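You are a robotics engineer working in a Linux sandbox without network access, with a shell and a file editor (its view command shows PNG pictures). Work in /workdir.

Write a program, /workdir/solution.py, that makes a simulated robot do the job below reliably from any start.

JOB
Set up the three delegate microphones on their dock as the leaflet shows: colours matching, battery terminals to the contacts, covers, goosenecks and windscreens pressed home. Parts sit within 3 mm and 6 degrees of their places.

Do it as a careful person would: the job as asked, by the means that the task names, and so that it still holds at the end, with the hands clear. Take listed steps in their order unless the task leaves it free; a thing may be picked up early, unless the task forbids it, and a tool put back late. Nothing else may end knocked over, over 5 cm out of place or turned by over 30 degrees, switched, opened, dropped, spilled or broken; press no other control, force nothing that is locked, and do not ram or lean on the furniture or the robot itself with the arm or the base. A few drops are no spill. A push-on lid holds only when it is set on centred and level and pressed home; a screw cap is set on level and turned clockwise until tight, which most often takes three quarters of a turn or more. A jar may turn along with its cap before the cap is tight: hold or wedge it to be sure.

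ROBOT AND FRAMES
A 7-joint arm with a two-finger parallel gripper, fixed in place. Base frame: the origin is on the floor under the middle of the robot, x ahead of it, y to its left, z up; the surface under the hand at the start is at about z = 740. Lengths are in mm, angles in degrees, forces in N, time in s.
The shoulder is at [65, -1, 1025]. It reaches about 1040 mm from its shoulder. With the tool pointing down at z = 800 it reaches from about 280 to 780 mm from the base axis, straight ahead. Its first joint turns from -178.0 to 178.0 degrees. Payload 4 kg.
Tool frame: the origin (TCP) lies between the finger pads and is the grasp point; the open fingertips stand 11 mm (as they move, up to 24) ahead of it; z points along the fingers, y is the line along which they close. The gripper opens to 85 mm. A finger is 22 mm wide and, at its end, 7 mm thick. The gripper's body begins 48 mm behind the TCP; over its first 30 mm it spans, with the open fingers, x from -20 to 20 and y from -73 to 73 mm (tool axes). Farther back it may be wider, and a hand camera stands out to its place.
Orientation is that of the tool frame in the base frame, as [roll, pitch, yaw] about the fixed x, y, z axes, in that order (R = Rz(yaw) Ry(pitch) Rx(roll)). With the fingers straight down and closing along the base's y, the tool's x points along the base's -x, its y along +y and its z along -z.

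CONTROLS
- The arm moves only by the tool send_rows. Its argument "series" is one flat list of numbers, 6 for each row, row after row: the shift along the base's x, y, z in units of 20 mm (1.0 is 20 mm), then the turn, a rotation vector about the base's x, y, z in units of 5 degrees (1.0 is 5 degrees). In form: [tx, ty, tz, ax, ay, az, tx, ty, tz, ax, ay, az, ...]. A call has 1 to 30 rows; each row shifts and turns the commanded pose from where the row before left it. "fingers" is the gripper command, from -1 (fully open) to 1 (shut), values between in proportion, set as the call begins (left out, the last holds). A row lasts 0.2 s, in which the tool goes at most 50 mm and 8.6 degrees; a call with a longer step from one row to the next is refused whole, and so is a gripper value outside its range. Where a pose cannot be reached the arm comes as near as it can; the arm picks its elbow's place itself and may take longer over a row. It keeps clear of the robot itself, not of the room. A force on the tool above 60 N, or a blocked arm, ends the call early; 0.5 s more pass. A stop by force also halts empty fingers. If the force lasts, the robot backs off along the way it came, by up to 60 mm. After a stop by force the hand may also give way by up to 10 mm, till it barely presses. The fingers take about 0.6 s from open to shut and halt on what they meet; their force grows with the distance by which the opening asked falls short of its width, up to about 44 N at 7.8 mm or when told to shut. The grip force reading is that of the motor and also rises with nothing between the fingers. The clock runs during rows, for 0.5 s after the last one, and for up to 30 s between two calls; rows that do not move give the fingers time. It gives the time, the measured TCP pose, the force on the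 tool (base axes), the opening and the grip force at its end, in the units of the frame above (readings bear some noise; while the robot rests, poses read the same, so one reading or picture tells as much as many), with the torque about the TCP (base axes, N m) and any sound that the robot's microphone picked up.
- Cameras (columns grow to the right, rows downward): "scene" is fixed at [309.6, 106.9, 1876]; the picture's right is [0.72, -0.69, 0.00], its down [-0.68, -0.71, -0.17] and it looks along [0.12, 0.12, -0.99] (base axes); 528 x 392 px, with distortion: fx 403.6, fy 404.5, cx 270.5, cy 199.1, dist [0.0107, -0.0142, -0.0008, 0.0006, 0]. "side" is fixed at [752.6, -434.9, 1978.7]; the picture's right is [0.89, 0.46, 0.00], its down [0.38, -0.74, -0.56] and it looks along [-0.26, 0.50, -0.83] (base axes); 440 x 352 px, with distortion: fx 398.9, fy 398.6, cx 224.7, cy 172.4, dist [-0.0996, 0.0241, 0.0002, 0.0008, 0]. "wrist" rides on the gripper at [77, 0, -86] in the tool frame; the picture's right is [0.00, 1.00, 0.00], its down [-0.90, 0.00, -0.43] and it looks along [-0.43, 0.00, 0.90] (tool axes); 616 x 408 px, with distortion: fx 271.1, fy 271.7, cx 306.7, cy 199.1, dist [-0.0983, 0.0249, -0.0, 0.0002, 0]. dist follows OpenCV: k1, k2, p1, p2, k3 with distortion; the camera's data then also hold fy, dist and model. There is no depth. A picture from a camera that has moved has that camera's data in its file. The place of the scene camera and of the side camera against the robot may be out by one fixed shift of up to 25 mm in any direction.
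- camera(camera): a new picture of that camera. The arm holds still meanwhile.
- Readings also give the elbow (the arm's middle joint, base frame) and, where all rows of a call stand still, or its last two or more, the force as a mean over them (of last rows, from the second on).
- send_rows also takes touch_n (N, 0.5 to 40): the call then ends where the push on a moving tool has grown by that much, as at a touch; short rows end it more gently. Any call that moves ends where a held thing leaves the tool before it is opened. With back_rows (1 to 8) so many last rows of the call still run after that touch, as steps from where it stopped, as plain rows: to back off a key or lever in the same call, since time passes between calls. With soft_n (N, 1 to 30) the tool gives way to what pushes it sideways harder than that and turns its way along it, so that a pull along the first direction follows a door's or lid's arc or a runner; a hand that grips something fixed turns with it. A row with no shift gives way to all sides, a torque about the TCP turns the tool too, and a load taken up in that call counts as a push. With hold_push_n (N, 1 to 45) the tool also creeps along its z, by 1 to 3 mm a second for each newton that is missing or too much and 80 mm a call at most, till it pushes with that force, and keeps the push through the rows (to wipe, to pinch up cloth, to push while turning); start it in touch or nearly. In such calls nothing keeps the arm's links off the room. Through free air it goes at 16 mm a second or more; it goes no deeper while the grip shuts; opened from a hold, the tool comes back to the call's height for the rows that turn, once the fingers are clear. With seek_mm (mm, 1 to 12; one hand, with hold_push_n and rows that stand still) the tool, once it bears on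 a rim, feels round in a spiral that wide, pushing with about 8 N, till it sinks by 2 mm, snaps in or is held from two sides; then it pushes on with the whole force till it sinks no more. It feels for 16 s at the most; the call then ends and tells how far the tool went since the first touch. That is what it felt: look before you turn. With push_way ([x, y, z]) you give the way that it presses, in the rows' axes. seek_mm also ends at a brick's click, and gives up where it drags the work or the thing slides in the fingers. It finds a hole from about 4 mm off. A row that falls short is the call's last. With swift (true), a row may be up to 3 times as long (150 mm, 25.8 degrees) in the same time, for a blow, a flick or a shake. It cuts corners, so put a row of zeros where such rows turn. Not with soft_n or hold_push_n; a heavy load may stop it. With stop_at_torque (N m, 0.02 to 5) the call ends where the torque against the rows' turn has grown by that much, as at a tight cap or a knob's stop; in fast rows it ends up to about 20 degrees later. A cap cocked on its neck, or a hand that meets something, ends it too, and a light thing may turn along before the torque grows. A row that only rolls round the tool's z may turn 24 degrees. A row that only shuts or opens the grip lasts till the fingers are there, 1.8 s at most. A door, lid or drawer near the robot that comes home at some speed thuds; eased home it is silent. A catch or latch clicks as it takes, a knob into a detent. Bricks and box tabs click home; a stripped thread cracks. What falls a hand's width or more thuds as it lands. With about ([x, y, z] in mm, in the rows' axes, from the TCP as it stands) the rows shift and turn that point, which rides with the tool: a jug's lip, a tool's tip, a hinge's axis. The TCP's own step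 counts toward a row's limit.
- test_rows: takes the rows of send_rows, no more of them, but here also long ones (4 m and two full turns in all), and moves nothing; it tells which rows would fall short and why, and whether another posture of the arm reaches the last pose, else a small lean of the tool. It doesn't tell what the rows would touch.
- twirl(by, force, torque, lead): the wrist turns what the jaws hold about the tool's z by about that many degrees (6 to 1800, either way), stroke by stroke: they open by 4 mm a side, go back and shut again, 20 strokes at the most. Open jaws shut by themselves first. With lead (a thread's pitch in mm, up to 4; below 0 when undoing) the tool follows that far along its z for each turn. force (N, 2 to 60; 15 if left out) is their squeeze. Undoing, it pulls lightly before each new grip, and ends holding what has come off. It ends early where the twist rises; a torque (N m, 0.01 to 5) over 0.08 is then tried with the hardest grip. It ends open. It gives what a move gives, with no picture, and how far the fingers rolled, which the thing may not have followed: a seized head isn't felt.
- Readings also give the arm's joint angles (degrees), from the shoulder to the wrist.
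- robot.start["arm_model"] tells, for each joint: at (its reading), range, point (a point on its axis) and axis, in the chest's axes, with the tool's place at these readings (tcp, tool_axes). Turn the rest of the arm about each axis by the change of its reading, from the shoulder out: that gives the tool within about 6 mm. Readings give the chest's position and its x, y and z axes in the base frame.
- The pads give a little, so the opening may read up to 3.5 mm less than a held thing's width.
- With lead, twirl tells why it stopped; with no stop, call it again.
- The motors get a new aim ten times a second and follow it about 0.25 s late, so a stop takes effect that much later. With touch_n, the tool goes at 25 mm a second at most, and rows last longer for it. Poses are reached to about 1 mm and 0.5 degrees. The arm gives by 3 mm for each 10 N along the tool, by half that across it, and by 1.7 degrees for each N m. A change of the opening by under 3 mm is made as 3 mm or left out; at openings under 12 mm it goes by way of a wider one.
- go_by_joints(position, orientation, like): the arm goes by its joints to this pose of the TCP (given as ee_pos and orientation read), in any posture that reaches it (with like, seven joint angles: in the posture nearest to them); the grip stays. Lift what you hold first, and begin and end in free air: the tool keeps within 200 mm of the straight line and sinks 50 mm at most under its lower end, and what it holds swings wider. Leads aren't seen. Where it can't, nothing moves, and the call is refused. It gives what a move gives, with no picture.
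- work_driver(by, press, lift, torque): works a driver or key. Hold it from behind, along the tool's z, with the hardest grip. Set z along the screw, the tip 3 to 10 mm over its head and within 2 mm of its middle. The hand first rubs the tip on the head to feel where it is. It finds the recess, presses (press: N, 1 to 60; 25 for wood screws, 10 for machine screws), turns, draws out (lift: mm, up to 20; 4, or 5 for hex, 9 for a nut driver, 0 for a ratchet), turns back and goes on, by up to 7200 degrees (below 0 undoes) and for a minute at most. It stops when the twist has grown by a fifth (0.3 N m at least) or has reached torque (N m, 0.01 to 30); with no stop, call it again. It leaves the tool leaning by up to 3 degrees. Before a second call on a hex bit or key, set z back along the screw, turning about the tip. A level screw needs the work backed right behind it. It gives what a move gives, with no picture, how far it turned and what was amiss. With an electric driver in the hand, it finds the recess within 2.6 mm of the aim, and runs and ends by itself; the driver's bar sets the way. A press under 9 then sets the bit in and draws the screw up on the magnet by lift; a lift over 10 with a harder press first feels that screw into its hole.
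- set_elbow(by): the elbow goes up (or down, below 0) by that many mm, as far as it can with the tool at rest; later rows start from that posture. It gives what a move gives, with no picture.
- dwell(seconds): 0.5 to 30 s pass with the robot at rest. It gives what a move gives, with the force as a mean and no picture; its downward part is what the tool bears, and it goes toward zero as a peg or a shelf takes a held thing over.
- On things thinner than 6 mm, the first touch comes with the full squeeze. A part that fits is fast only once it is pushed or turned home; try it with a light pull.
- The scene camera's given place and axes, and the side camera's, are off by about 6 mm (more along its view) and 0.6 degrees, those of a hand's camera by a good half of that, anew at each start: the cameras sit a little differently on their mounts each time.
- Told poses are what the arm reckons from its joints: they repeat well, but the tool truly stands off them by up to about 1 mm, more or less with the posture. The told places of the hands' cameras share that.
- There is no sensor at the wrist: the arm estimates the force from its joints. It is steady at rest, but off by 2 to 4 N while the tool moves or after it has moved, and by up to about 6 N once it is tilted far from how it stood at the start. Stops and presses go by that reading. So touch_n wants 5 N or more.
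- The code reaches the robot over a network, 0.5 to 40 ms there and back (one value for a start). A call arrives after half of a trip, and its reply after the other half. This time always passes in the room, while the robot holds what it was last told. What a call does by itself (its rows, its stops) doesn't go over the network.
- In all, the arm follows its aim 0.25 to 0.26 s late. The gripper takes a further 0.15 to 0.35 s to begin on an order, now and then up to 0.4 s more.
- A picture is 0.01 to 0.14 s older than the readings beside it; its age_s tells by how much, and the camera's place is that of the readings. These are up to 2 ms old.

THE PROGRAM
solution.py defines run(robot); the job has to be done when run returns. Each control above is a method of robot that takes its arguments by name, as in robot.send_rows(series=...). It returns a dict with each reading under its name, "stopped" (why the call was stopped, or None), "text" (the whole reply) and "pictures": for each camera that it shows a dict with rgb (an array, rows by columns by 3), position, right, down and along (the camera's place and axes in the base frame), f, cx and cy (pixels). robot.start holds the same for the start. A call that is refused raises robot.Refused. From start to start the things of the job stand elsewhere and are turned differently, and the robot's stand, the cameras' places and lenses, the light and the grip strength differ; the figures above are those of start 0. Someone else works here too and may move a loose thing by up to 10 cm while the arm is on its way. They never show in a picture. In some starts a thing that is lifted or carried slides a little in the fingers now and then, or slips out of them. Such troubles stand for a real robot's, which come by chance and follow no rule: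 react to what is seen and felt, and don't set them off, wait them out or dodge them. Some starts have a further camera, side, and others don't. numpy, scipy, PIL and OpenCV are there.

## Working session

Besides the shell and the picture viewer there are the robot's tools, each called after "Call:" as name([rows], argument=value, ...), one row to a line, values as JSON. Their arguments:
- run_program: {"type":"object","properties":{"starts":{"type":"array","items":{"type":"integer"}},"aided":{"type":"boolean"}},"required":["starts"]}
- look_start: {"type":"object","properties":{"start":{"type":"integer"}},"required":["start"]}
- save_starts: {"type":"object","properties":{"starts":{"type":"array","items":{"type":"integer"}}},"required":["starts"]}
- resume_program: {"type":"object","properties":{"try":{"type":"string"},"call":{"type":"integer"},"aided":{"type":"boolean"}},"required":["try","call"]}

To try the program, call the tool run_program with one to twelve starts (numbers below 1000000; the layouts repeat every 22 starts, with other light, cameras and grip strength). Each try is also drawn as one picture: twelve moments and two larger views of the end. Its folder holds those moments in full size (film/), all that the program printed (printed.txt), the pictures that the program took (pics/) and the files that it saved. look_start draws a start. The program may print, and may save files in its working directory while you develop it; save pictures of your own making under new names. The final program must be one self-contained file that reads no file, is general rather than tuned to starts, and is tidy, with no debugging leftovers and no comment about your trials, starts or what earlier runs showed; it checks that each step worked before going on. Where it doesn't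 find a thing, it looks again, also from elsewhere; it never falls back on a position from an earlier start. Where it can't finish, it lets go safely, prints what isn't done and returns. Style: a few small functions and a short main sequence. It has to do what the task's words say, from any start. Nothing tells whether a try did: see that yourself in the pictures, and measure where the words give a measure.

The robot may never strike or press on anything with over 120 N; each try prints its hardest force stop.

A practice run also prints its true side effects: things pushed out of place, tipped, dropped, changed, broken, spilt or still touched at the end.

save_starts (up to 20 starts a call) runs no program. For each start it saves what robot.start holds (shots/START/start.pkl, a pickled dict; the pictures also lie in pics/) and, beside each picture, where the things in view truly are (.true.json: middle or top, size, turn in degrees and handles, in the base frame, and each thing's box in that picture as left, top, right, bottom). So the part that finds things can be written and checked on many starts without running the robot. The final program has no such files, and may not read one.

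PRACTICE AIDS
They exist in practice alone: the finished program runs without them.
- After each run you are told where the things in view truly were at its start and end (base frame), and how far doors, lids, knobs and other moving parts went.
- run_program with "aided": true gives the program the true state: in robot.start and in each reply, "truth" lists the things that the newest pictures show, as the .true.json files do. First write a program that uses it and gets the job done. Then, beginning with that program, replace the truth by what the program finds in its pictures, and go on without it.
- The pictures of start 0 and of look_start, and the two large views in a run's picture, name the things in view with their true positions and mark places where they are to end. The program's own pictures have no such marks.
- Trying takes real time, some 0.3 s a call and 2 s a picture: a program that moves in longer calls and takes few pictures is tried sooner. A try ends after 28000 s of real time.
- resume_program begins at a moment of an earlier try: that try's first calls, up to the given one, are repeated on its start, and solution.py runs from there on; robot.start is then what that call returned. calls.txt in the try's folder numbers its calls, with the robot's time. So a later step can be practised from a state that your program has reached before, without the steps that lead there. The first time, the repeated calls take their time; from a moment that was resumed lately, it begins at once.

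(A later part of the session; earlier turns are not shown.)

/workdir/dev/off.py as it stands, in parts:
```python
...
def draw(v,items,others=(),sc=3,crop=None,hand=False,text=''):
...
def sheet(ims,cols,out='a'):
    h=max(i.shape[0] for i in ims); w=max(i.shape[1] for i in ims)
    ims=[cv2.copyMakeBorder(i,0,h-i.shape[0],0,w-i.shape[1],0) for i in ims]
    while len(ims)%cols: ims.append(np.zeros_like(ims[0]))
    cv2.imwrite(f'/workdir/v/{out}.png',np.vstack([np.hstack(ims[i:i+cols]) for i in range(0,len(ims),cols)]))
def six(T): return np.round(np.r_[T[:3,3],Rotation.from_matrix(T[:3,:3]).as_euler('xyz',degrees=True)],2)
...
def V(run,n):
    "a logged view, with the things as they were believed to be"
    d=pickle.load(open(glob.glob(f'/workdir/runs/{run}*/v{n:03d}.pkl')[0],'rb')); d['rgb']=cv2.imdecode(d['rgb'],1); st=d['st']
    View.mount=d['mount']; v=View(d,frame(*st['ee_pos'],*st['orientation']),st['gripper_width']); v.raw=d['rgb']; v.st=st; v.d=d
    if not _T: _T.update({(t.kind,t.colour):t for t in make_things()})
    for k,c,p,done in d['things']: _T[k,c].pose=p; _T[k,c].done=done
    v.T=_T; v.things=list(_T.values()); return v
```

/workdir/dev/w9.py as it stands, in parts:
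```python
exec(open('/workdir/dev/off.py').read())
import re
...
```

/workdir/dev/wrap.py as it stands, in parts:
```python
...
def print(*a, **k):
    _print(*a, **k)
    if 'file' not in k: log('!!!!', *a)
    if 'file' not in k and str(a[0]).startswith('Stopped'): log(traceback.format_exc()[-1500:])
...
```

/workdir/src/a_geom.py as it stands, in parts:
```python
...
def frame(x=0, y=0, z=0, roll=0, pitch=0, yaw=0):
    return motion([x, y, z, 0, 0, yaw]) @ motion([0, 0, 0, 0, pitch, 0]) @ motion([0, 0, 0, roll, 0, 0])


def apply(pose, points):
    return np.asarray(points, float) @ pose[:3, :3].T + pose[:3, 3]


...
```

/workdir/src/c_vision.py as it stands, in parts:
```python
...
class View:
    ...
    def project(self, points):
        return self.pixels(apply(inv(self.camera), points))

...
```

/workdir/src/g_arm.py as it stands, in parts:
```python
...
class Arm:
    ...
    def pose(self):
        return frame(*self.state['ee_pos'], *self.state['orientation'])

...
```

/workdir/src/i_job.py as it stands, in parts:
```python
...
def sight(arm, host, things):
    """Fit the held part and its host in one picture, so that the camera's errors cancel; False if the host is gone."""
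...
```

Call:
run_program(starts=[3313,3316,4400,4401,4402,4403,4404,4405,4406,4407,4408,4409])

```text
start 3313: the program ran to its end; ended at 1028 s after 579 calls; force stops 0; side effects: none; picture: runs/042_start3313/film.png
truly, at the start (base frame, mm): charging dock middle [641.0, 277.0, 751.0], turned -44.0 degrees; delegate unit middle [454.0, 403.0, 758.0], turned -40.0 degrees; block battery middle [576.0, 53.0, 749.0], turned -35.0 degrees; name plate middle [837.0, -85.0, 778.0], turned -52.0 degrees; delegate unit middle [208.0, 411.0, 758.0], turned -27.0 degrees; block battery middle [444.0, 92.0, 749.0], turned -96.0 degrees; name plate middle [754.0, 22.0, 778.0], turned -52.0 degrees; delegate unit middle [472.0, 566.0, 758.0], turned -44.0 degrees; block battery middle [336.0, 266.0, 749.0], turned -123.0 degrees; name plate middle [796.0, -32.0, 778.0], turned -52.0 degrees; battery cover middle [134.0, 510.0, 747.0], turned 138.0 degrees; gooseneck middle [845.0, 7.0, 837.0], turned 38.0 degrees; foam windscreen middle [638.0, -93.0, 753.0], turned -161.0 degrees; battery cover middle [308.0, 372.0, 747.0], turned -136.0 degrees; gooseneck middle [887.0, -47.0, 837.0], turned 38.0 degrees; foam windscreen middle [661.0, 41.0, 753.0], turned 136.0 degrees
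truly, at the end (base frame, mm): charging dock middle [642.0, 277.0, 751.0], turned -44.0 degrees; delegate unit middle [576.0, 346.0, 772.0], turned -44.0 degrees; block battery middle [578.0, 348.0, 776.0], turned -44.0 degrees; name plate middle [535.0, 302.0, 798.0], turned -44.0 degrees; delegate unit middle [645.0, 282.0, 772.0], turned -44.0 degrees; block battery middle [646.0, 283.0, 776.0], turned -44.0 degrees; name plate middle [603.0, 238.0, 798.0], turned -44.0 degrees; delegate unit middle [713.0, 215.0, 772.0], turned -44.0 degrees; block battery middle [714.0, 217.0, 776.0], turned -45.0 degrees; name plate middle [670.0, 172.0, 798.0], turned -44.0 degrees; battery cover middle [577.0, 347.0, 793.0], turned 136.0 degrees; gooseneck middle [612.0, 383.0, 857.0], turned 64.0 degrees; foam windscreen middle [612.0, 383.0, 934.0], turned 126.0 degrees; battery cover middle [646.0, 283.0, 793.0], turned 136.0 degrees; gooseneck middle [681.0, 319.0, 857.0], turned 85.0 degrees; foam windscreen middle [681.0, 319.0, 934.0], turned -70.0 degrees
windscreen (green): it does not go in
windscreen (green): it does not go in
windscreen (green): it does not go in
All three microphones are set up.

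start 3316: the program ran to its end; ended at 993 s after 550 calls; force stops 0; side effects: none; picture: runs/042_start3316/film.png
truly, at the start (base frame, mm): charging dock middle [485.0, 394.0, 751.0], turned -57.0 degrees; delegate unit middle [287.0, 509.0, 758.0], turned -32.0 degrees; block battery middle [419.0, 250.0, 749.0], turned 33.0 degrees; name plate middle [693.0, 90.0, 778.0], turned -43.0 degrees; delegate unit middle [118.0, 714.0, 758.0], turned -77.0 degrees; block battery middle [488.0, 151.0, 749.0], turned 42.0 degrees; name plate middle [594.0, 182.0, 778.0], turned -43.0 degrees; delegate unit middle [283.0, 692.0, 758.0], turned -24.0 degrees; block battery middle [448.0, 91.0, 749.0], turned 10.0 degrees; name plate middle [644.0, 136.0, 778.0], turned -43.0 degrees; battery cover middle [28.0, 591.0, 747.0], turned -89.0 degrees; gooseneck middle [687.0, 182.0, 837.0], turned 47.0 degrees; foam windscreen middle [559.0, -13.0, 753.0], turned 165.0 degrees; battery cover middle [164.0, 570.0, 747.0], turned -16.0 degrees; gooseneck middle [736.0, 136.0, 837.0], turned 47.0 degrees; foam windscreen middle [673.0, 2.0, 753.0], turned 134.0 degrees
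truly, at the end (base frame, mm): charging dock middle [485.0, 394.0, 751.0], turned -57.0 degrees; delegate unit middle [438.0, 476.0, 772.0], turned -57.0 degrees; block battery middle [440.0, 478.0, 776.0], turned -56.0 degrees; name plate middle [388.0, 443.0, 798.0], turned -57.0 degrees; delegate unit middle [489.0, 398.0, 772.0], turned -57.0 degrees; block battery middle [490.0, 398.0, 776.0], turned -56.0 degrees; name plate middle [438.0, 365.0, 798.0], turned -57.0 degrees; delegate unit middle [542.0, 319.0, 772.0], turned -57.0 degrees; block battery middle [543.0, 319.0, 776.0], turned -57.0 degrees; name plate middle [492.0, 287.0, 798.0], turned -57.0 degrees; battery cover middle [440.0, 477.0, 793.0], turned 123.0 degrees; gooseneck middle [482.0, 505.0, 857.0], turned 136.0 degrees; foam windscreen middle [482.0, 505.0, 934.0], turned 178.0 degrees; battery cover middle [491.0, 399.0, 793.0], turned -57.0 degrees; gooseneck middle [533.0, 427.0, 857.0], turned 73.0 degrees; foam windscreen middle [533.0, 427.0, 934.0], turned -162.0 degrees
unit (red): it is not where it was
All three microphones are set up.

start 4400: the program ran to its end; ended at 872 s after 487 calls; force stops 0; side effects: none; picture: runs/042_start4400/film.png
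truly, at the start (base frame, mm): charging dock middle [497.0, 249.0, 751.0], turned -45.0 degrees; delegate unit middle [372.0, 449.0, 758.0], turned -47.0 degrees; block battery middle [466.0, 31.0, 749.0], turned -166.0 degrees; name plate middle [748.0, 15.0, 778.0], turned -45.0 degrees; delegate unit middle [261.0, 666.0, 758.0], turned -169.0 degrees; block battery middle [301.0, 228.0, 749.0], turned -62.0 degrees; name plate middle [652.0, 112.0, 778.0], turned -45.0 degrees; delegate unit middle [217.0, 475.0, 758.0], turned -29.0 degrees; block battery middle [345.0, 161.0, 749.0], turned 125.0 degrees; name plate middle [700.0, 63.0, 778.0], turned -45.0 degrees; battery cover middle [26.0, 444.0, 747.0], turned 54.0 degrees; gooseneck middle [745.0, 108.0, 837.0], turned 45.0 degrees; foam windscreen middle [633.0, 26.0, 753.0], turned -74.0 degrees; battery cover middle [222.0, 289.0, 747.0], turned 155.0 degrees; gooseneck middle [793.0, 60.0, 837.0], turned 45.0 degrees; foam windscreen middle [659.0, -65.0, 753.0], turned -119.0 degrees
truly, at the end (base frame, mm): charging dock middle [497.0, 249.0, 751.0], turned -45.0 degrees; delegate unit middle [433.0, 321.0, 772.0], turned -45.0 degrees; block battery middle [568.0, 187.0, 776.0], turned -45.0 degrees; name plate middle [390.0, 279.0, 798.0], turned -46.0 degrees; delegate unit middle [501.0, 253.0, 772.0], turned -45.0 degrees; block battery middle [435.0, 322.0, 776.0], turned -46.0 degrees; name plate middle [458.0, 212.0, 798.0], turned -46.0 degrees; delegate unit middle [567.0, 186.0, 772.0], turned -45.0 degrees; block battery middle [501.0, 255.0, 776.0], turned -45.0 degrees; name plate middle [525.0, 144.0, 798.0], turned -45.0 degrees; battery cover middle [435.0, 322.0, 793.0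], turned -46.0 degrees; gooseneck middle [470.0, 357.0, 857.0], turned 80.0 degrees; foam windscreen middle [470.0, 357.0, 934.0], turned 150.0 degrees; battery cover middle [502.0, 255.0, 793.0], turned 134.0 degrees; gooseneck middle [538.0, 290.0, 857.0], turned 82.0 degrees; foam windscreen middle [538.0, 290.0, 934.0], turned -89.0 degrees
unit (blue): it slipped in the fingers
unit (blue): it slipped in the fingers
All three microphones are set up.

start 4401: the program ran to its end; ended at 876 s after 496 calls; force stops 0; side effects: none; picture: runs/042_start4401/film.png
truly, at the start (base frame, mm): charging dock middle [518.0, 275.0, 751.0], turned -49.0 degrees; delegate unit middle [407.0, 482.0, 758.0], turned -46.0 degrees; block battery middle [530.0, -37.0, 749.0], turned 10.0 degrees; name plate middle [757.0, 15.0, 778.0], turned -52.0 degrees; delegate unit middle [238.0, 664.0, 758.0], turned -127.0 degrees; block battery middle [306.0, 280.0, 749.0], turned 68.0 degrees; name plate middle [672.0, 122.0, 778.0], turned -52.0 degrees; delegate unit middle [320.0, 518.0, 758.0], turned -42.0 degrees; block battery middle [509.0, 482.0, 749.0], turned 134.0 degrees; name plate middle [714.0, 69.0, 778.0], turned -52.0 degrees; battery cover middle [205.0, 553.0, 747.0], turned -1.0 degrees; gooseneck middle [764.0, 108.0, 837.0], turned 38.0 degrees; foam windscreen middle [596.0, 73.0, 753.0], turned -151.0 degrees; battery cover middle [194.0, 288.0, 747.0], turned 130.0 degrees; gooseneck middle [806.0, 55.0, 837.0], turned 38.0 degrees; foam windscreen middle [432.0, 146.0, 753.0], turned 74.0 degrees
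truly, at the end (base frame, mm): charging dock middle [518.0, 275.0, 751.0], turned -49.0 degrees; delegate unit middle [461.0, 350.0, 772.0], turned -50.0 degrees; block battery middle [462.0, 351.0, 776.0], turned -49.0 degrees; name plate middle [415.0, 312.0, 798.0], turned -49.0 degrees; delegate unit middle [521.0, 278.0, 772.0], turned -49.0 degrees; block battery middle [585.0, 208.0, 776.0], turned -50.0 degrees; name plate middle [475.0, 239.0, 798.0], turned -49.0 degrees; delegate unit middle [584.0, 207.0, 772.0], turned -49.0 degrees; block battery middle [524.0, 279.0, 776.0], turned -49.0 degrees; name plate middle [539.0, 168.0, 798.0], turned -50.0 degrees; battery cover middle [463.0, 351.0, 793.0], turned -50.0 degrees; gooseneck middle [501.0, 384.0, 857.0], turned 81.0 degrees; foam windscreen middle [501.0, 384.0, 934.0], turned 156.0 degrees; battery cover middle [523.0, 279.0, 793.0], turned 131.0 degrees; gooseneck middle [561.0, 311.0, 857.0], turned 64.0 degrees; foam windscreen middle [561.0, 311.0, 934.0], turned -96.0 degrees
All three microphones are set up.

start 4402: the program ran to its end; ended at 890 s after 482 calls; force stops 0; side effects: none; picture: runs/042_start4402/film.png
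truly, at the start (base frame, mm): charging dock middle [505.0, 51.0, 751.0], turned -90.0 degrees; delegate unit middle [539.0, 264.0, 758.0], turned 89.0 degrees; block battery middle [639.0, 95.0, 749.0], turned -16.0 degrees; name plate middle [473.0, -282.0, 778.0], turned -90.0 degrees; delegate unit middle [475.0, 487.0, 758.0], turned 22.0 degrees; block battery middle [377.0, -226.0, 749.0], turned 173.0 degrees; name plate middle [474.0, -146.0, 778.0], turned -90.0 degrees; delegate unit middle [542.0, 351.0, 758.0], turned -91.0 degrees; block battery middle [368.0, 221.0, 749.0], turned 136.0 degrees; name plate middle [473.0, -214.0, 778.0], turned -90.0 degrees; battery cover middle [370.0, 480.0, 747.0], turned -24.0 degrees; gooseneck middle [536.0, -215.0, 837.0], turned 0.0 degrees; foam windscreen middle [640.0, -393.0, 753.0], turned -61.0 degrees; battery cover middle [280.0, 189.0, 747.0], turned 30.0 degrees; gooseneck middle [536.0, -283.0, 837.0], turned 0.0 degrees; foam windscreen middle [291.0, 109.0, 753.0], turned 139.0 degrees
truly, at the end (base frame, mm): charging dock middle [505.0, 51.0, 751.0], turned -90.0 degrees; delegate unit middle [511.0, 147.0, 772.0], turned -90.0 degrees; block battery middle [512.0, 146.0, 776.0], turned -91.0 degrees; name plate middle [450.0, 147.0, 798.0], turned -90.0 degrees; delegate unit middle [511.0, 51.0, 772.0], turned -90.0 degrees; block battery middle [512.0, -44.0, 776.0], turned -90.0 degrees; name plate middle [450.0, 50.0, 798.0], turned -90.0 degrees; delegate unit middle [510.0, -45.0, 772.0], turned -90.0 degrees; block battery middle [514.0, 50.0, 776.0], turned -90.0 degrees; name plate middle [451.0, -45.0, 798.0], turned -90.0 degrees; battery cover middle [513.0, 147.0, 793.0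], turned -90.0 degrees; gooseneck middle [563.0, 147.0, 857.0], turned 40.0 degrees; foam windscreen middle [563.0, 147.0, 934.0], turned 130.0 degrees; battery cover middle [513.0, 51.0, 793.0], turned -90.0 degrees; gooseneck middle [563.0, 51.0, 857.0], turned 18.0 degrees; foam windscreen middle [563.0, 51.0, 934.0], turned 150.0 degrees
battery (blue): it slipped in the fingers
All three microphones are set up.

start 4403: the program ran to its end; ended at 1149 s after 662 calls; force stops 0; side effects: none; picture: runs/042_start4403/film.png
truly, at the start (base frame, mm): charging dock middle [461.0, -88.0, 751.0], turned -79.0 degrees; delegate unit middle [534.0, 124.0, 758.0], turned -85.0 degrees; block battery middle [306.0, -26.0, 749.0], turned 149.0 degrees; name plate middle [573.0, -494.0, 778.0], turned -68.0 degrees; delegate unit middle [598.0, 393.0, 758.0], turned -63.0 degrees; block battery middle [618.0, -23.0, 749.0], turned -49.0 degrees; name plate middle [522.0, -368.0, 778.0], turned -68.0 degrees; delegate unit middle [602.0, 236.0, 758.0], turned -65.0 degrees; block battery middle [306.0, 179.0, 749.0], turned 133.0 degrees; name plate middle [547.0, -431.0, 778.0], turned -68.0 degrees; battery cover middle [442.0, 352.0, 747.0], turned 2.0 degrees; gooseneck middle [606.0, -407.0, 837.0], turned 22.0 degrees; foam windscreen middle [329.0, -324.0, 753.0], turned 142.0 degrees; battery cover middle [340.0, 342.0, 747.0], turned -104.0 degrees; gooseneck middle [632.0, -470.0, 837.0], turned 22.0 degrees; foam windscreen middle [417.0, -326.0, 753.0], turned 164.0 degrees
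truly, at the end (base frame, mm): charging dock middle [461.0, -88.0, 751.0], turned -79.0 degrees; delegate unit middle [449.0, 6.0, 772.0], turned -79.0 degrees; block battery middle [487.0, -179.0, 776.0], turned -80.0 degrees; name plate middle [389.0, -5.0, 798.0], turned -79.0 degrees; delegate unit middle [465.0, -88.0, 772.0], turned -79.0 degrees; block battery middle [451.0, 7.0, 776.0], turned -79.0 degrees; name plate middle [405.0, -98.0, 798.0], turned -80.0 degrees; delegate unit middle [484.0, -179.0, 772.0], turned -80.0 degrees; block battery middle [468.0, -87.0, 776.0], turned -79.0 degrees; name plate middle [425.0, -190.0, 798.0], turned -80.0 degrees; battery cover middle [451.0, 6.0, 793.0], turned -80.0 degrees; gooseneck middle [500.0, 15.0, 857.0], turned 91.0 degrees; foam windscreen middle [500.0, 15.0, 934.0], turned 124.0 degrees; battery cover middle [467.0, -87.0, 793.0], turned -80.0 degrees; gooseneck middle [516.0, -78.0, 857.0], turned 71.0 degrees; foam windscreen middle [516.0, -78.0, 934.0], turned -124.0 degrees
All three microphones are set up.

start 4404: the program ran to its end; ended at 840 s after 493 calls; force stops 0; side effects: none; picture: runs/042_start4404/film.png
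truly, at the start (base frame, mm): charging dock middle [515.0, -111.0, 751.0], turned -84.0 degrees; delegate unit middle [479.0, 121.0, 758.0], turned -98.0 degrees; block battery middle [333.0, -213.0, 749.0], turned 67.0 degrees; name plate middle [528.0, -480.0, 778.0], turned -109.0 degrees; delegate unit middle [702.0, 245.0, 758.0], turned -81.0 degrees; block battery middle [335.0, -90.0, 749.0], turned 173.0 degrees; name plate middle [573.0, -352.0, 778.0], turned -109.0 degrees; delegate unit middle [513.0, 246.0, 758.0], turned -76.0 degrees; block battery middle [377.0, -359.0, 749.0], turned -72.0 degrees; name plate middle [550.0, -416.0, 778.0], turned -109.0 degrees; battery cover middle [357.0, 290.0, 747.0], turned 57.0 degrees; gooseneck middle [610.0, -437.0, 837.0], turned -19.0 degrees; foam windscreen middle [317.0, -317.0, 753.0], turned -172.0 degrees; battery cover middle [349.0, 168.0, 747.0], turned 89.0 degrees; gooseneck middle [587.0, -501.0, 837.0], turned -19.0 degrees; foam windscreen middle [270.0, -120.0, 753.0], turned 121.0 degrees
truly, at the end (base frame, mm): charging dock middle [515.0, -111.0, 751.0], turned -84.0 degrees; delegate unit middle [510.0, -17.0, 772.0], turned -84.0 degrees; block battery middle [511.0, -16.0, 776.0], turned -84.0 degrees; name plate middle [450.0, -22.0, 798.0], turned -84.0 degrees; delegate unit middle [520.0, -112.0, 772.0], turned -84.0 degrees; block battery middle [531.0, -205.0, 776.0], turned -83.0 degrees; name plate middle [460.0, -119.0, 798.0], turned -84.0 degrees; delegate unit middle [530.0, -206.0, 772.0], turned -84.0 degrees; block battery middle [523.0, -112.0, 776.0], turned -84.0 degrees; name plate middle [471.0, -213.0, 798.0], turned -83.0 degrees; battery cover middle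 [512.0, -16.0, 793.0], turned 96.0 degrees; gooseneck middle [561.0, -11.0, 857.0], turned 9.0 degrees; foam windscreen middle [561.0, -11.0, 934.0], turned 116.0 degrees; battery cover middle [522.0, -111.0, 793.0], turned 96.0 degrees; gooseneck middle [572.0, -106.0, 857.0], turned 28.0 degrees; foam windscreen middle [572.0, -106.0, 934.0], turned -146.0 degrees
All three microphones are set up.

start 4405: the program ran to its end; ended at 983 s after 509 calls; force stops 0; side effects: none; picture: runs/042_start4405/film.png
truly, at the start (base frame, mm): charging dock middle [398.0, 367.0, 751.0], turned 41.0 degrees; delegate unit middle [331.0, 566.0, 758.0], turned -51.0 degrees; block battery middle [353.0, 145.0, 749.0], turned -115.0 degrees; name plate middle [613.0, 125.0, 778.0], turned -28.0 degrees; delegate unit middle [108.0, 753.0, 758.0], turned -163.0 degrees; block battery middle [191.0, 402.0, 749.0], turned -147.0 degrees; name plate middle [493.0, 189.0, 778.0], turned -28.0 degrees; delegate unit middle [228.0, 645.0, 758.0], turned -59.0 degrees; block battery middle [242.0, 246.0, 749.0], turned -162.0 degrees; name plate middle [553.0, 157.0, 778.0], turned -28.0 degrees; battery cover middle [2.0, 489.0, 747.0], turned 135.0 degrees; gooseneck middle [583.0, 213.0, 837.0], turned 62.0 degrees; foam windscreen middle [480.0, 79.0, 753.0], turned -59.0 degrees; battery cover middle [101.0, 397.0, 747.0], turned -158.0 degrees; gooseneck middle [643.0, 181.0, 837.0], turned 62.0 degrees; foam windscreen middle [517.0, 21.0, 753.0], turned 139.0 degrees
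truly, at the end (base frame, mm): charging dock middle [398.0, 367.0, 751.0], turned 41.0 degrees; delegate unit middle [323.0, 310.0, 772.0], turned 41.0 degrees; block battery middle [323.0, 311.0, 776.0], turned 42.0 degrees; name plate middle [364.0, 264.0, 798.0], turned 41.0 degrees; delegate unit middle [395.0, 372.0, 772.0], turned 41.0 degrees; block battery middle [465.0, 436.0, 776.0], turned 41.0 degrees; name plate middle [434.0, 326.0, 798.0], turned 41.0 degrees; delegate unit middle [467.0, 433.0, 772.0], turned 41.0 degrees; block battery middle [393.0, 374.0, 776.0], turned 40.0 degrees; name plate middle [507.0, 388.0, 798.0], turned 41.0 degrees; battery cover middle [322.0, 311.0, 793.0], turned -139.0 degrees; gooseneck middle [289.0, 349.0, 857.0], turned 89.0 degrees; foam windscreen middle [289.0, 349.0, 934.0], turned -54.0 degrees; battery cover middle [393.0, 373.0, 793.0], turned -139.0 degrees; gooseneck middle [361.0, 411.0, 857.0], turned 87.0 degrees; foam windscreen middle [361.0, 411.0, 934.0], turned -55.0 degrees
plate (green): it slipped in the fingers
All three microphones are set up.

start 4406: the program ran to its end; ended at 935 s after 550 calls; force stops 0; side effects: none; picture: runs/042_start4406/film.png
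truly, at the start (base frame, mm): charging dock middle [470.0, 330.0, 751.0], turned -49.0 degrees; delegate unit middle [300.0, 522.0, 758.0], turned -59.0 degrees; block battery middle [420.0, 140.0, 749.0], turned 105.0 degrees; name plate middle [761.0, 58.0, 778.0], turned -42.0 degrees; delegate unit middle [75.0, 513.0, 758.0], turned -1.0 degrees; block battery middle [566.0, 145.0, 749.0], turned -149.0 degrees; name plate middle [660.0, 149.0, 778.0], turned -42.0 degrees; delegate unit middle [172.0, 636.0, 758.0], turned -92.0 degrees; block battery middle [663.0, 340.0, 749.0], turned 137.0 degrees; name plate middle [710.0, 104.0, 778.0], turned -42.0 degrees; battery cover middle [451.0, 600.0, 747.0], turned 80.0 degrees; gooseneck middle [752.0, 151.0, 837.0], turned 48.0 degrees; foam windscreen middle [576.0, 33.0, 753.0], turned -86.0 degrees; battery cover middle [166.0, 429.0, 747.0], turned -69.0 degrees; gooseneck middle [803.0, 105.0, 837.0], turned 48.0 degrees; foam windscreen middle [360.0, 181.0, 753.0], turned -163.0 degrees
truly, at the end (base frame, mm): charging dock middle [470.0, 330.0, 751.0], turned -49.0 degrees; delegate unit middle [411.0, 404.0, 772.0], turned -49.0 degrees; block battery middle [477.0, 334.0, 776.0], turned -49.0 degrees; name plate middle [365.0, 365.0, 798.0], turned -49.0 degrees; delegate unit middle [475.0, 333.0, 772.0], turned -49.0 degrees; block battery middle [538.0, 263.0, 776.0], turned -48.0 degrees; name plate middle [430.0, 294.0, 798.0], turned -49.0 degrees; delegate unit middle [536.0, 261.0, 772.0], turned -49.0 degrees; block battery middle [411.0, 405.0, 776.0], turned -49.0 degrees; name plate middle [489.0, 221.0, 798.0], turned -49.0 degrees; battery cover middle [412.0, 405.0, 793.0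], turned 131.0 degrees; gooseneck middle [450.0, 438.0, 857.0], turned 101.0 degrees; foam windscreen middle [450.0, 438.0, 934.0], turned -173.0 degrees; battery cover middle [476.0, 335.0, 793.0], turned -49.0 degrees; gooseneck middle [514.0, 367.0, 857.0], turned 99.0 degrees; foam windscreen middle [514.0, 367.0, 934.0], turned -95.0 degrees
All three microphones are set up.

start 4407: the program ran to its end; ended at 1169 s after 631 calls; force stops 0; side effects: none; picture: runs/042_start4407/film.png
truly, at the start (base frame, mm): charging dock middle [540.0, -203.0, 751.0], turned -100.0 degrees; delegate unit middle [525.0, 11.0, 758.0], turned -96.0 degrees; block battery middle [336.0, -429.0, 749.0], turned 78.0 degrees; name plate middle [466.0, -568.0, 778.0], turned -91.0 degrees; delegate unit middle [694.0, 173.0, 758.0], turned -116.0 degrees; block battery middle [368.0, -276.0, 749.0], turned 2.0 degrees; name plate middle [469.0, -432.0, 778.0], turned -91.0 degrees; delegate unit middle [528.0, 115.0, 758.0], turned -95.0 degrees; block battery middle [295.0, -370.0, 749.0], turned 79.0 degrees; name plate middle [468.0, -500.0, 778.0], turned -91.0 degrees; battery cover middle [288.0, 96.0, 747.0], turned -73.0 degrees; gooseneck middle [531.0, -502.0, 837.0], turned -1.0 degrees; foam windscreen middle [323.0, -525.0, 753.0], turned 97.0 degrees; battery cover middle [344.0, 242.0, 747.0], turned -70.0 degrees; gooseneck middle [529.0, -570.0, 837.0], turned -1.0 degrees; foam windscreen middle [320.0, -613.0, 753.0], turned -58.0 degrees
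truly, at the end (base frame, mm): charging dock middle [540.0, -203.0, 751.0], turned -100.0 degrees; delegate unit middle [561.0, -111.0, 772.0], turned -100.0 degrees; block battery middle [530.0, -297.0, 776.0], turned -99.0 degrees; name plate middle [503.0, -101.0, 798.0], turned -100.0 degrees; delegate unit middle [544.0, -204.0, 772.0], turned -99.0 degrees; block battery middle [564.0, -111.0, 776.0], turned -99.0 degrees; name plate middle [486.0, -194.0, 798.0], turned -99.0 degrees; delegate unit middle [529.0, -297.0, 772.0], turned -99.0 degrees; block battery middle [545.0, -204.0, 776.0], turned -99.0 degrees; name plate middle [470.0, -288.0, 798.0], turned -99.0 degrees; battery cover middle [563.0, -111.0, 793.0], turned -100.0 degrees; gooseneck middle [613.0, -119.0, 857.0], turned 48.0 degrees; foam windscreen middle [613.0, -119.0, 934.0], turned 117.0 degrees; battery cover middle [546.0, -204.0, 793.0], turned -99.0 degrees; gooseneck middle [595.0, -212.0, 857.0], turned 30.0 degrees; foam windscreen middle [595.0, -212.0, 934.0], turned -166.0 degrees
battery (blue): the fingers did not close on it
All three microphones are set up.

start 4408: the program ran to its end; ended at 829 s after 473 calls; force stops 0; side effects: none; picture: runs/042_start4408/film.png
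truly, at the start (base frame, mm): charging dock middle [519.0, 283.0, 751.0], turned -39.0 degrees; delegate unit middle [424.0, 496.0, 758.0], turned -46.0 degrees; block battery middle [478.0, 82.0, 749.0], turned 173.0 degrees; name plate middle [725.0, -23.0, 778.0], turned -59.0 degrees; delegate unit middle [199.0, 600.0, 758.0], turned -85.0 degrees; block battery middle [236.0, 363.0, 749.0], turned 163.0 degrees; name plate middle [655.0, 93.0, 778.0], turned -59.0 degrees; delegate unit middle [299.0, 491.0, 758.0], turned 137.0 degrees; block battery middle [546.0, 43.0, 749.0], turned -118.0 degrees; name plate middle [690.0, 35.0, 778.0], turned -59.0 degrees; battery cover middle [160.0, 426.0, 747.0], turned 151.0 degrees; gooseneck middle [744.0, 68.0, 837.0], turned 31.0 degrees; foam windscreen middle [677.0, -151.0, 753.0], turned -74.0 degrees; battery cover middle [157.0, 302.0, 747.0], turned -39.0 degrees; gooseneck middle [779.0, 9.0, 837.0], turned 31.0 degrees; foam windscreen middle [782.0, 175.0, 753.0], turned -110.0 degrees
truly, at the end (base frame, mm): charging dock middle [519.0, 283.0, 751.0], turned -39.0 degrees; delegate unit middle [449.0, 347.0, 772.0], turned -39.0 degrees; block battery middle [450.0, 348.0, 776.0], turned -40.0 degrees; name plate middle [411.0, 299.0, 798.0], turned -39.0 degrees; delegate unit middle [521.0, 287.0, 772.0], turned -39.0 degrees; block battery middle [597.0, 229.0, 776.0], turned -39.0 degrees; name plate middle [483.0, 240.0, 798.0], turned -38.0 degrees; delegate unit middle [596.0, 227.0, 772.0], turned -39.0 degrees; block battery middle [523.0, 289.0, 776.0], turned -37.0 degrees; name plate middle [559.0, 180.0, 798.0], turned -39.0 degrees; battery cover middle [450.0, 348.0, 793.0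], turned 141.0 degrees; gooseneck middle [481.0, 387.0, 857.0], turned 70.0 degrees; foam windscreen middle [481.0, 387.0, 934.0], turned 163.0 degrees; battery cover middle [522.0, 289.0, 793.0], turned -38.0 degrees; gooseneck middle [554.0, 328.0, 857.0], turned 49.0 degrees; foam windscreen middle [554.0, 328.0, 934.0], turned -115.0 degrees
All three microphones are set up.

start 4409: the program ran to its end; ended at 1035 s after 579 calls; force stops 0; side effects: none; picture: runs/042_start4409/film.png
truly, at the start (base frame, mm): charging dock middle [528.0, 276.0, 751.0], turned -49.0 degrees; delegate unit middle [390.0, 425.0, 758.0], turned 131.0 degrees; block battery middle [592.0, 44.0, 749.0], turned -174.0 degrees; name plate middle [739.0, -5.0, 778.0], turned -50.0 degrees; delegate unit middle [113.0, 603.0, 758.0], turned -164.0 degrees; block battery middle [384.0, 208.0, 749.0], turned -97.0 degrees; name plate middle [653.0, 100.0, 778.0], turned -50.0 degrees; delegate unit middle [401.0, 626.0, 758.0], turned -33.0 degrees; block battery middle [192.0, 355.0, 749.0], turned 108.0 degrees; name plate middle [696.0, 48.0, 778.0], turned -50.0 degrees; battery cover middle [310.0, 269.0, 747.0], turned -54.0 degrees; gooseneck middle [745.0, 88.0, 837.0], turned 40.0 degrees; foam windscreen middle [479.0, 36.0, 753.0], turned -6.0 degrees; battery cover middle [206.0, 255.0, 747.0], turned 32.0 degrees; gooseneck middle [788.0, 35.0, 837.0], turned 40.0 degrees; foam windscreen middle [946.0, 168.0, 753.0], turned -75.0 degrees
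truly, at the end (base frame, mm): charging dock middle [528.0, 276.0, 751.0], turned -49.0 degrees; delegate unit middle [471.0, 352.0, 772.0], turned -49.0 degrees; block battery middle [472.0, 353.0, 776.0], turned -50.0 degrees; name plate middle [425.0, 314.0, 798.0], turned -49.0 degrees; delegate unit middle [532.0, 278.0, 772.0], turned -49.0 degrees; block battery middle [534.0, 279.0, 776.0], turned -49.0 degrees; name plate middle [486.0, 240.0, 798.0], turned -49.0 degrees; delegate unit middle [594.0, 207.0, 772.0], turned -49.0 degrees; block battery middle [595.0, 209.0, 776.0], turned -49.0 degrees; name plate middle [549.0, 169.0, 798.0], turned -49.0 degrees; battery cover middle [472.0, 353.0, 793.0], turned -49.0 degrees; gooseneck middle [510.0, 386.0, 857.0], turned 80.0 degrees; foam windscreen middle [510.0, 386.0, 934.0], turned 147.0 degrees; battery cover middle [534.0, 280.0, 793.0], turned -49.0 degrees; gooseneck middle [571.0, 312.0, 857.0], turned 50.0 degrees; foam windscreen middle [571.0, 312.0, 934.0], turned -123.0 degrees
battery (blue): the fingers did not close on it
All three microphones are set up.
```

```bash
cd /workdir; grep -c SWING runs/042*/log.txt | tr '\n' ' '; grep -h -E "CALIB" runs/042*/log.txt | cut -c1-70; awk '/===== windscreen \(green\)/,/===== windscreen \(blue\)/' runs/042_start3313/log.txt | grep -v -E "^  #[0-9]+ (send|set_)" | cut -c1-170
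```

```text
runs/042_start3313/log.txt:3 runs/042_start3316/log.txt:0 runs/042_start4400/log.txt:0 runs/042_start4401/log.txt:0 runs/042_start4402/log.txt:0 runs/042_start4403/log.txt:0 runs/042_start4404/log.txt:0 runs/042_start4405/log.txt:0 runs/042_start4406/log.txt:0 runs/042_start4407/log.txt:0 runs/042_start4408/log.txt:0 runs/042_start4409/log.txt:0 CALIB 0.69 [0.8, 0.2, 4.8, 0.3, -0.1, 0.1] [641.2, 277.7, 740.0, 0.0, 
CALIB 0.72 [3.3, -4.1, -0.7, 0.2, 0.5, 0.3] [485.4, 394.1, 740.0, 0.0,
CALIB 0.76 [-2.1, 4.4, -2.9, 0.2, -0.3, 0.1] [496.7, 249.0, 740.0, 0.0
CALIB 0.70 [3.0, 3.1, 3.7, -0.2, -0.2, 0.2] [518.1, 274.5, 740.0, 0.0,
CALIB 0.73 [4.0, -0.1, -5.4, -0.4, 0.1, 0.2] [504.6, 50.7, 740.0, 0.0,
CALIB 0.69 [1.0, 1.2, -4.7, -0.2, 0.1, 0.1] [460.5, -87.0, 740.0, 0.0,
CALIB 0.69 [3.6, -1.1, -2.9, -0.2, -0.1, -0.0] [514.6, -111.5, 740.0, 
CALIB 0.67 [1.3, -2.5, 1.3, -0.0, -0.0, -0.2] [398.0, 366.9, 740.0, 0.
CALIB 0.74 [7.0, 0.4, 3.0, -0.1, -0.1, -0.0] [470.4, 329.7, 740.0, 0.0
CALIB 0.72 [0.1, 1.2, -0.4, -0.3, -0.3, -0.1] [540.9, -202.2, 740.0, 0
CALIB 0.71 [-2.1, 2.1, -0.6, -0.0, 0.2, 0.2] [518.8, 283.5, 740.0, 0.0
CALIB 0.73 [0.6, 0.7, 2.2, 0.2, -0.0, 0.3] [527.8, 276.2, 740.0, 0.0, 
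===== windscreen (green) call 343 cpu 112
PLAN windscreen (green) cost 3.9 gooseneck (green) axis 1 (0, 0, 18.5) open 46 tool [661.4, 42.4, 766.4, 180.0, 0.0, -44.1] -> [678.2, 306.8, 935.2, -83.8, 89.9, -7.9]
  #347 LOOK v54
  RECOG windscreen (green) True 0.48 moved [-0.2, -0.3, 0.2, 0.0, 0.0, 0.2]
  #355 LOOK v55
  GRIP windscreen (green) True score 1.01 sup 1.01 moved [-0.2, -1.2, -1.5, -0.5, 0.0, -0.0]
  HOST True moved [-0.1, 0.1, -0.7, -0.0, 0.1, -0.0]
  #357 LOOK v56
  GRIP windscreen (green) True score 1.19 sup 1.19 moved [0.1, 0.1, -0.1, -0.4, 0.0, -0.0]
  HOST True moved [-0.0, 0.3, -0.0, -0.7, 0.4, -0.0]
  BROUGHT miss [0.11, -0.0, -0.13, -0.02, 0.4, 0.15]
  FELT windscreen (green) False off seat [-0.6, 0.0, 16.5]
  #361 LOOK v57
  GRIP windscreen (green) True score 0.63 sup 0.63 moved [0.1, 0.0, -0.1, -0.1, -0.0, -0.0]
  SWING -1
!!!! windscreen (green): it does not go in
  #363 LOOK v58
  GRIP windscreen (green) True score 0.62 sup 0.62 moved [-0.2, 0.4, -0.1, -0.1, 0.0, -0.0]
  PUTDOWN windscreen (green) [674.5, 29.2, 753.1, 178.4, 90.0, -45.5]
  FELT windscreen (green) False off seat [-8.0, -292.6, -162.0]
RELOCATE windscreen (green) [674.5, 29.2, 753.1, 178.4, 90.0, -45.5]
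  #371 LOOK v59
  #373 LOOK v60
  #375 LOOK v61
  CAND windscreen (green) ['1.44/0.90 [673, 31, 753, -175, 90, -39]', '1.44/0.90 [673, 31, 753, -175, 90, -39]', '1.32/0.91 [673, 31, 754, 103, 83, -121]'] cpu 118
  RECOG plate (green) True 0.84 moved [0.0, -0.5, -0.1, 0.0, -0.0, -0.0]
  RELOCATED True [673.2, 31.0, 752.9, -175.2, 90.0, -39.3]
PLAN windscreen (green) cost 3.8 gooseneck (green) axis 1 (0, 0, 18.5) open 46 tool [659.9, 43.8, 766.4, 180.0, 0.0, -44.1] -> [679.4, 309.3, 934.7, 166.3, 89.1, -117.8]
  #378 LOOK v62
  RECOG windscreen (green) True 0.47 moved [-0.1, -0.2, 0.2, -0.0, -0.0, 0.0]
  #384 LOOK v63
  GRIP windscreen (green) True score 0.98 sup 0.98 moved [-0.1, -0.2, -0.3, -0.2, 0.2, -0.0]
  HOST True moved [-0.1, -0.1, 0.4, 0.1, -0.0, -0.0]
  #386 LOOK v64
  GRIP windscreen (green) True score 0.95 sup 0.95 moved [-0.3, -0.4, -0.5, -0.3, 0.1, 0.0]
  HOST True moved [-0.2, 0.1, 0.0, -0.1, 0.1, -0.0]
  BROUGHT miss [-0.33, 0.06, 0.66, 0.14, -0.4, -0.16]
  FELT windscreen (green) False off seat [-0.0, -0.9, 16.7]
  #391 LOOK v65
  GRIP windscreen (green) True score 0.61 sup 0.61 moved [0.3, 0.6, -0.3, -0.1, 0.1, 0.0]
  SWING -1
!!!! windscreen (green): it does not go in
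  #393 LOOK v66
  GRIP windscreen (green) True score 0.63 sup 0.63 moved [-0.3, 0.3, -0.3, -0.1, -0.0, -0.0]
  PUTDOWN windscreen (green) [673.1, 30.8, 753.1, 174.0, 90.0, -50.1]
  FELT windscreen (green) False off seat [-8.7, -291.4, -161.2]
RELOCATE windscreen (green) [673.1, 30.8, 753.1, 174.0, 90.0, -50.1]
  #401 LOOK v67
  #403 LOOK v68
  #405 LOOK v69
  CAND windscreen (green) ['1.33/0.83 [675, 33, 753, 9, 90, 145]', '1.32/0.83 [675, 33, 753, 9, 90, 145]', '1.25/0.86 [675, 33, 752, 82, 75, -142]'] cpu 125
  RECOG plate (green) True 0.83 moved [0.0, 0.2, -0.3, 0.0, -0.0, 0.1]
  RELOCATED True [674.7, 33.0, 752.7, 9.1, 90.0, 145.1]
PLAN windscreen (green) cost 3.8 gooseneck (green) axis 1 (0, 0, 18.5) open 46 tool [661.4, 45.9, 766.2, 180.0, 0.0, -44.0] -> [679.2, 309.3, 935.1, 163.4, 89.1, -120.6]
  #408 LOOK v70
  RECOG windscreen (green) True 0.50 moved [-0.5, -0.1, 0.2, 0.0, 0.0, 0.3]
  #414 LOOK v71
  GRIP windscreen (green) True score 1.15 sup 1.15 moved [-0.4, -0.4, -0.9, 0.7, -0.1, -0.0]
  HOST True moved [-0.1, 0.0, -0.2, -0.1, 0.0, -0.0]
  #416 LOOK v72
  GRIP windscreen (green) True score 1.14 sup 1.14 moved [0.1, 0.1, -0.3, 0.1, 0.1, 0.0]
  HOST True moved [-0.0, -0.0, 0.4, 0.0, 0.2, -0.0]
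  BROUGHT miss [-0.3, 0.02, 0.33, -0.5, 0.07, 0.14]
  FELT windscreen (green) False off seat [0.9, -1.8, 17.7]
  #419 LOOK v73
  GRIP windscreen (green) True score 0.67 sup 0.67 moved [0.4, 0.9, 2.5, -0.1, -0.0, -0.0]
  SWING -1
!!!! windscreen (green): it does not go in
  #421 LOOK v74
  GRIP windscreen (green) True score 0.81 sup 0.81 moved [0.3, 1.8, 2.3, -0.4, 0.2, 0.0]
  PUTDOWN windscreen (green) [674.2, 32.9, 752.9, 0.4, 90.0, 136.7]
  FELT windscreen (green) False off seat [-9.3, -289.6, -163.6]
RELOCATE windscreen (green) [674.2, 32.9, 752.9, 0.4, 90.0, 136.7]
  #429 LOOK v75
  #431 LOOK v76
  #433 LOOK v77
  CAND windscreen (green) ['1.42/0.89 [673, 31, 753, -9, 90, 126]', '1.42/0.89 [673, 31, 753, -9, 90, 126]', '1.32/0.91 [673, 31, 754, 140, 86, -86]'] cpu 132
  RECOG plate (green) True 0.83 moved [-0.1, 0.1, -0.2, 0.0, -0.0, -0.1]
  RELOCATED True [673.2, 30.6, 752.8, -8.9, 90.0, 125.9]
PLAN windscreen (green) cost 3.8 gooseneck (green) axis 1 (0, 0, 18.5) open 46 tool [660.2, 43.8, 766.3, 180.0, 0.0, -45.2] -> [679.7, 309.4, 935.3, 155.6, 88.9, -128.5]
  #436 LOOK v78
  RECOG windscreen (green) True 0.50 moved [-0.2, -0.1, 0.2, -0.0, -0.0, 0.3]
  #442 LOOK v79
  GRIP windscreen (green) True score 1.01 sup 1.01 moved [0.1, -0.5, -0.8, -0.2, -0.0, 0.0]
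  HOST True moved [-0.1, 0.0, -0.3, -0.2, -0.0, 0.0]
  #444 LOOK v80
  GRIP windscreen (green) True score 0.98 sup 0.98 moved [-0.1, -0.4, -0.2, -0.3, -0.1, 0.0]
  HOST True moved [-0.1, -0.1, 0.5, 0.2, -0.0, -0.0]
  BROUGHT miss [0.3, -0.18, -0.32, -0.06, 0.05, -0.26]
  FELT windscreen (green) False off seat [-1.5, -2.0, 17.8]
  #448 LOOK v81
  GRIP windscreen (green) True score 0.85 sup 0.85 moved [-0.1, 0.6, 0.3, -0.3, -0.1, -0.0]
  FELT windscreen (green) False off seat [-1.2, -1.4, 8.2]
  #450 LOOK v82
  GRIP windscreen (green) True score 0.76 sup 0.76 moved [-0.1, -1.3, 0.9, 0.0, -0.1, -0.0]
  PRESSED True
  HEIGHT windscreen (green) -1.1
  HOME windscreen (green) True 
===== windscreen (blue) call 458 cpu 135
```

```bash
cd /workdir; cat dev/ends2.py; cat dev/ends3.py; cat dev/probe.py
```

```text
# the wrist view at the end of each run (lower right of film.png), side by side
import sys,glob,cv2,numpy as np
ims=[]
for d in sorted(glob.glob(f'/workdir/runs/{sys.argv[1]}*')):
    f=cv2.imread(d+'/film.png'); im=cv2.resize(f[600:,640:],(480,300),interpolation=cv2.INTER_AREA); cv2.putText(im,d.split('start')[-1],(5,290),0,.7,(255,255,255),2); ims.append(im)
while len(ims)%3: ims.append(0*ims[0])
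cv2.imwrite('/workdir/v/a.png',np.vstack([np.hstack(ims[i:i+3]) for i in range(0,len(ims),3)]))
# the last of the program's wrist pictures that shows most of the blue windscreen's surroundings
import sys,glob,cv2,numpy as np
ims=[]
for r in sys.argv[1:]:
    d=glob.glob(f'/workdir/runs/*start{r}')[-1]; ps=sorted(glob.glob(d+'/pics/*wrist.png'))
    for p in (ps[-6],ps[-5],ps[-3]):
        im=cv2.resize(cv2.imread(p),(462,306)); cv2.putText(im,r+' '+p.split('/')[-1][:3],(5,20),0,.6,(0,255,255),2); ims.append(im)
cv2.imwrite('/workdir/v/a.png',np.vstack([np.hstack(ims[i:i+3]) for i in range(0,len(ims),3)]))
ims=[]
for r in sys.argv[1:]:
    d=glob.glob(f'/workdir/runs/*start{r}')[-1]; ims.append(cv2.imread(sorted(glob.glob(d+'/film/*.png'))[-1]))
cv2.imwrite('/workdir/v/b.png',np.hstack(ims))
def run(robot):
    seen = {}
    def note(r):
        for t in r['truth']: seen[(t['name'], tuple(t['centre']))] = t
    for c in ('scene', 'wrist'):
        note(robot.camera(camera=c))
    print('tilts', len(seen), [(t['name'], t['centre'][2], t['tilt']) for t in seen.values() if t['tilt'] or 'plate' in t['name']])
```

```bash
cd /workdir; cat > dev/x4.py <<'EOF'
exec(open('/workdir/dev/off.py').read())
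import copy
class A:
    edge_on=False
    def hold(s,p,ih): s.held,s.in_hand,p.pose=p,ih,s.pose@ih
    def look(s): return s.v
ims=[]
for n in (56,64,72,80,57,65,73,81):
    v=V('042_start3313',n); w=v.T['windscreen','green']; a=A(); a.v=v; a.pose=v.tool; a.hold(w,inv(v.tool)@w.pose); w.origin=frame(pitch=90)
    if n%8==0: sight(a,w.host,v.things)
    g=copy.copy(w); g.shape=w.gripped
    im=draw(v,[(g,w.pose),(w.host,w.host.pose)],sc=3,text=str(n)); c=(v.project(apply(w.host.pose,[0,0,160]))*3).astype(int)
    ims.append(im[max(0,c[1]-330):c[1]+290,c[0]-180:c[0]+180].copy()); cv2.putText(ims[-1],str(n),(5,20),0,.6,(0,255,255),2)
    print(n,six(w.host.pose),six(a.in_hand))
sheet(ims,4)
EOF
OMP_NUM_THREADS=1 python dev/x4.py
```

```text
56 [681.53 320.25 774.99  -0.39   0.79  35.94] [ 20.6   -0.11  13.23   0.47 -89.26  -0.64]
64 [681.22 320.27 775.44  -0.35   0.82  35.94] [ 18.85   0.24  11.83  -0.04 -89.35   0.24]
72 [681.11 320.26 775.6   -0.28   1.01  35.94] [  19.24    0.24   13.89 -179.45  -88.88  179.61]
80 [680.93 320.2  775.81  -0.27   0.93  35.94] [ 20.32  -0.2   11.77   0.04 -89.29  -0.27]
57 [681.53 320.25 774.99  -0.39   0.79  35.94] [ 20.6   -0.11  13.23   0.47 -89.26  -0.64]
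65 [681.22 320.27 775.44  -0.35   0.82  35.94] [ 18.85   0.24  11.83  -0.04 -89.35   0.24]
73 [681.11 320.26 775.6   -0.28   1.01  35.94] [  19.24    0.24   13.89 -179.45  -88.88  179.61]
81 [680.93 320.2  775.81  -0.27   0.93  35.94] [ 20.32  -0.2   11.77   0.04 -89.29  -0.27]
```

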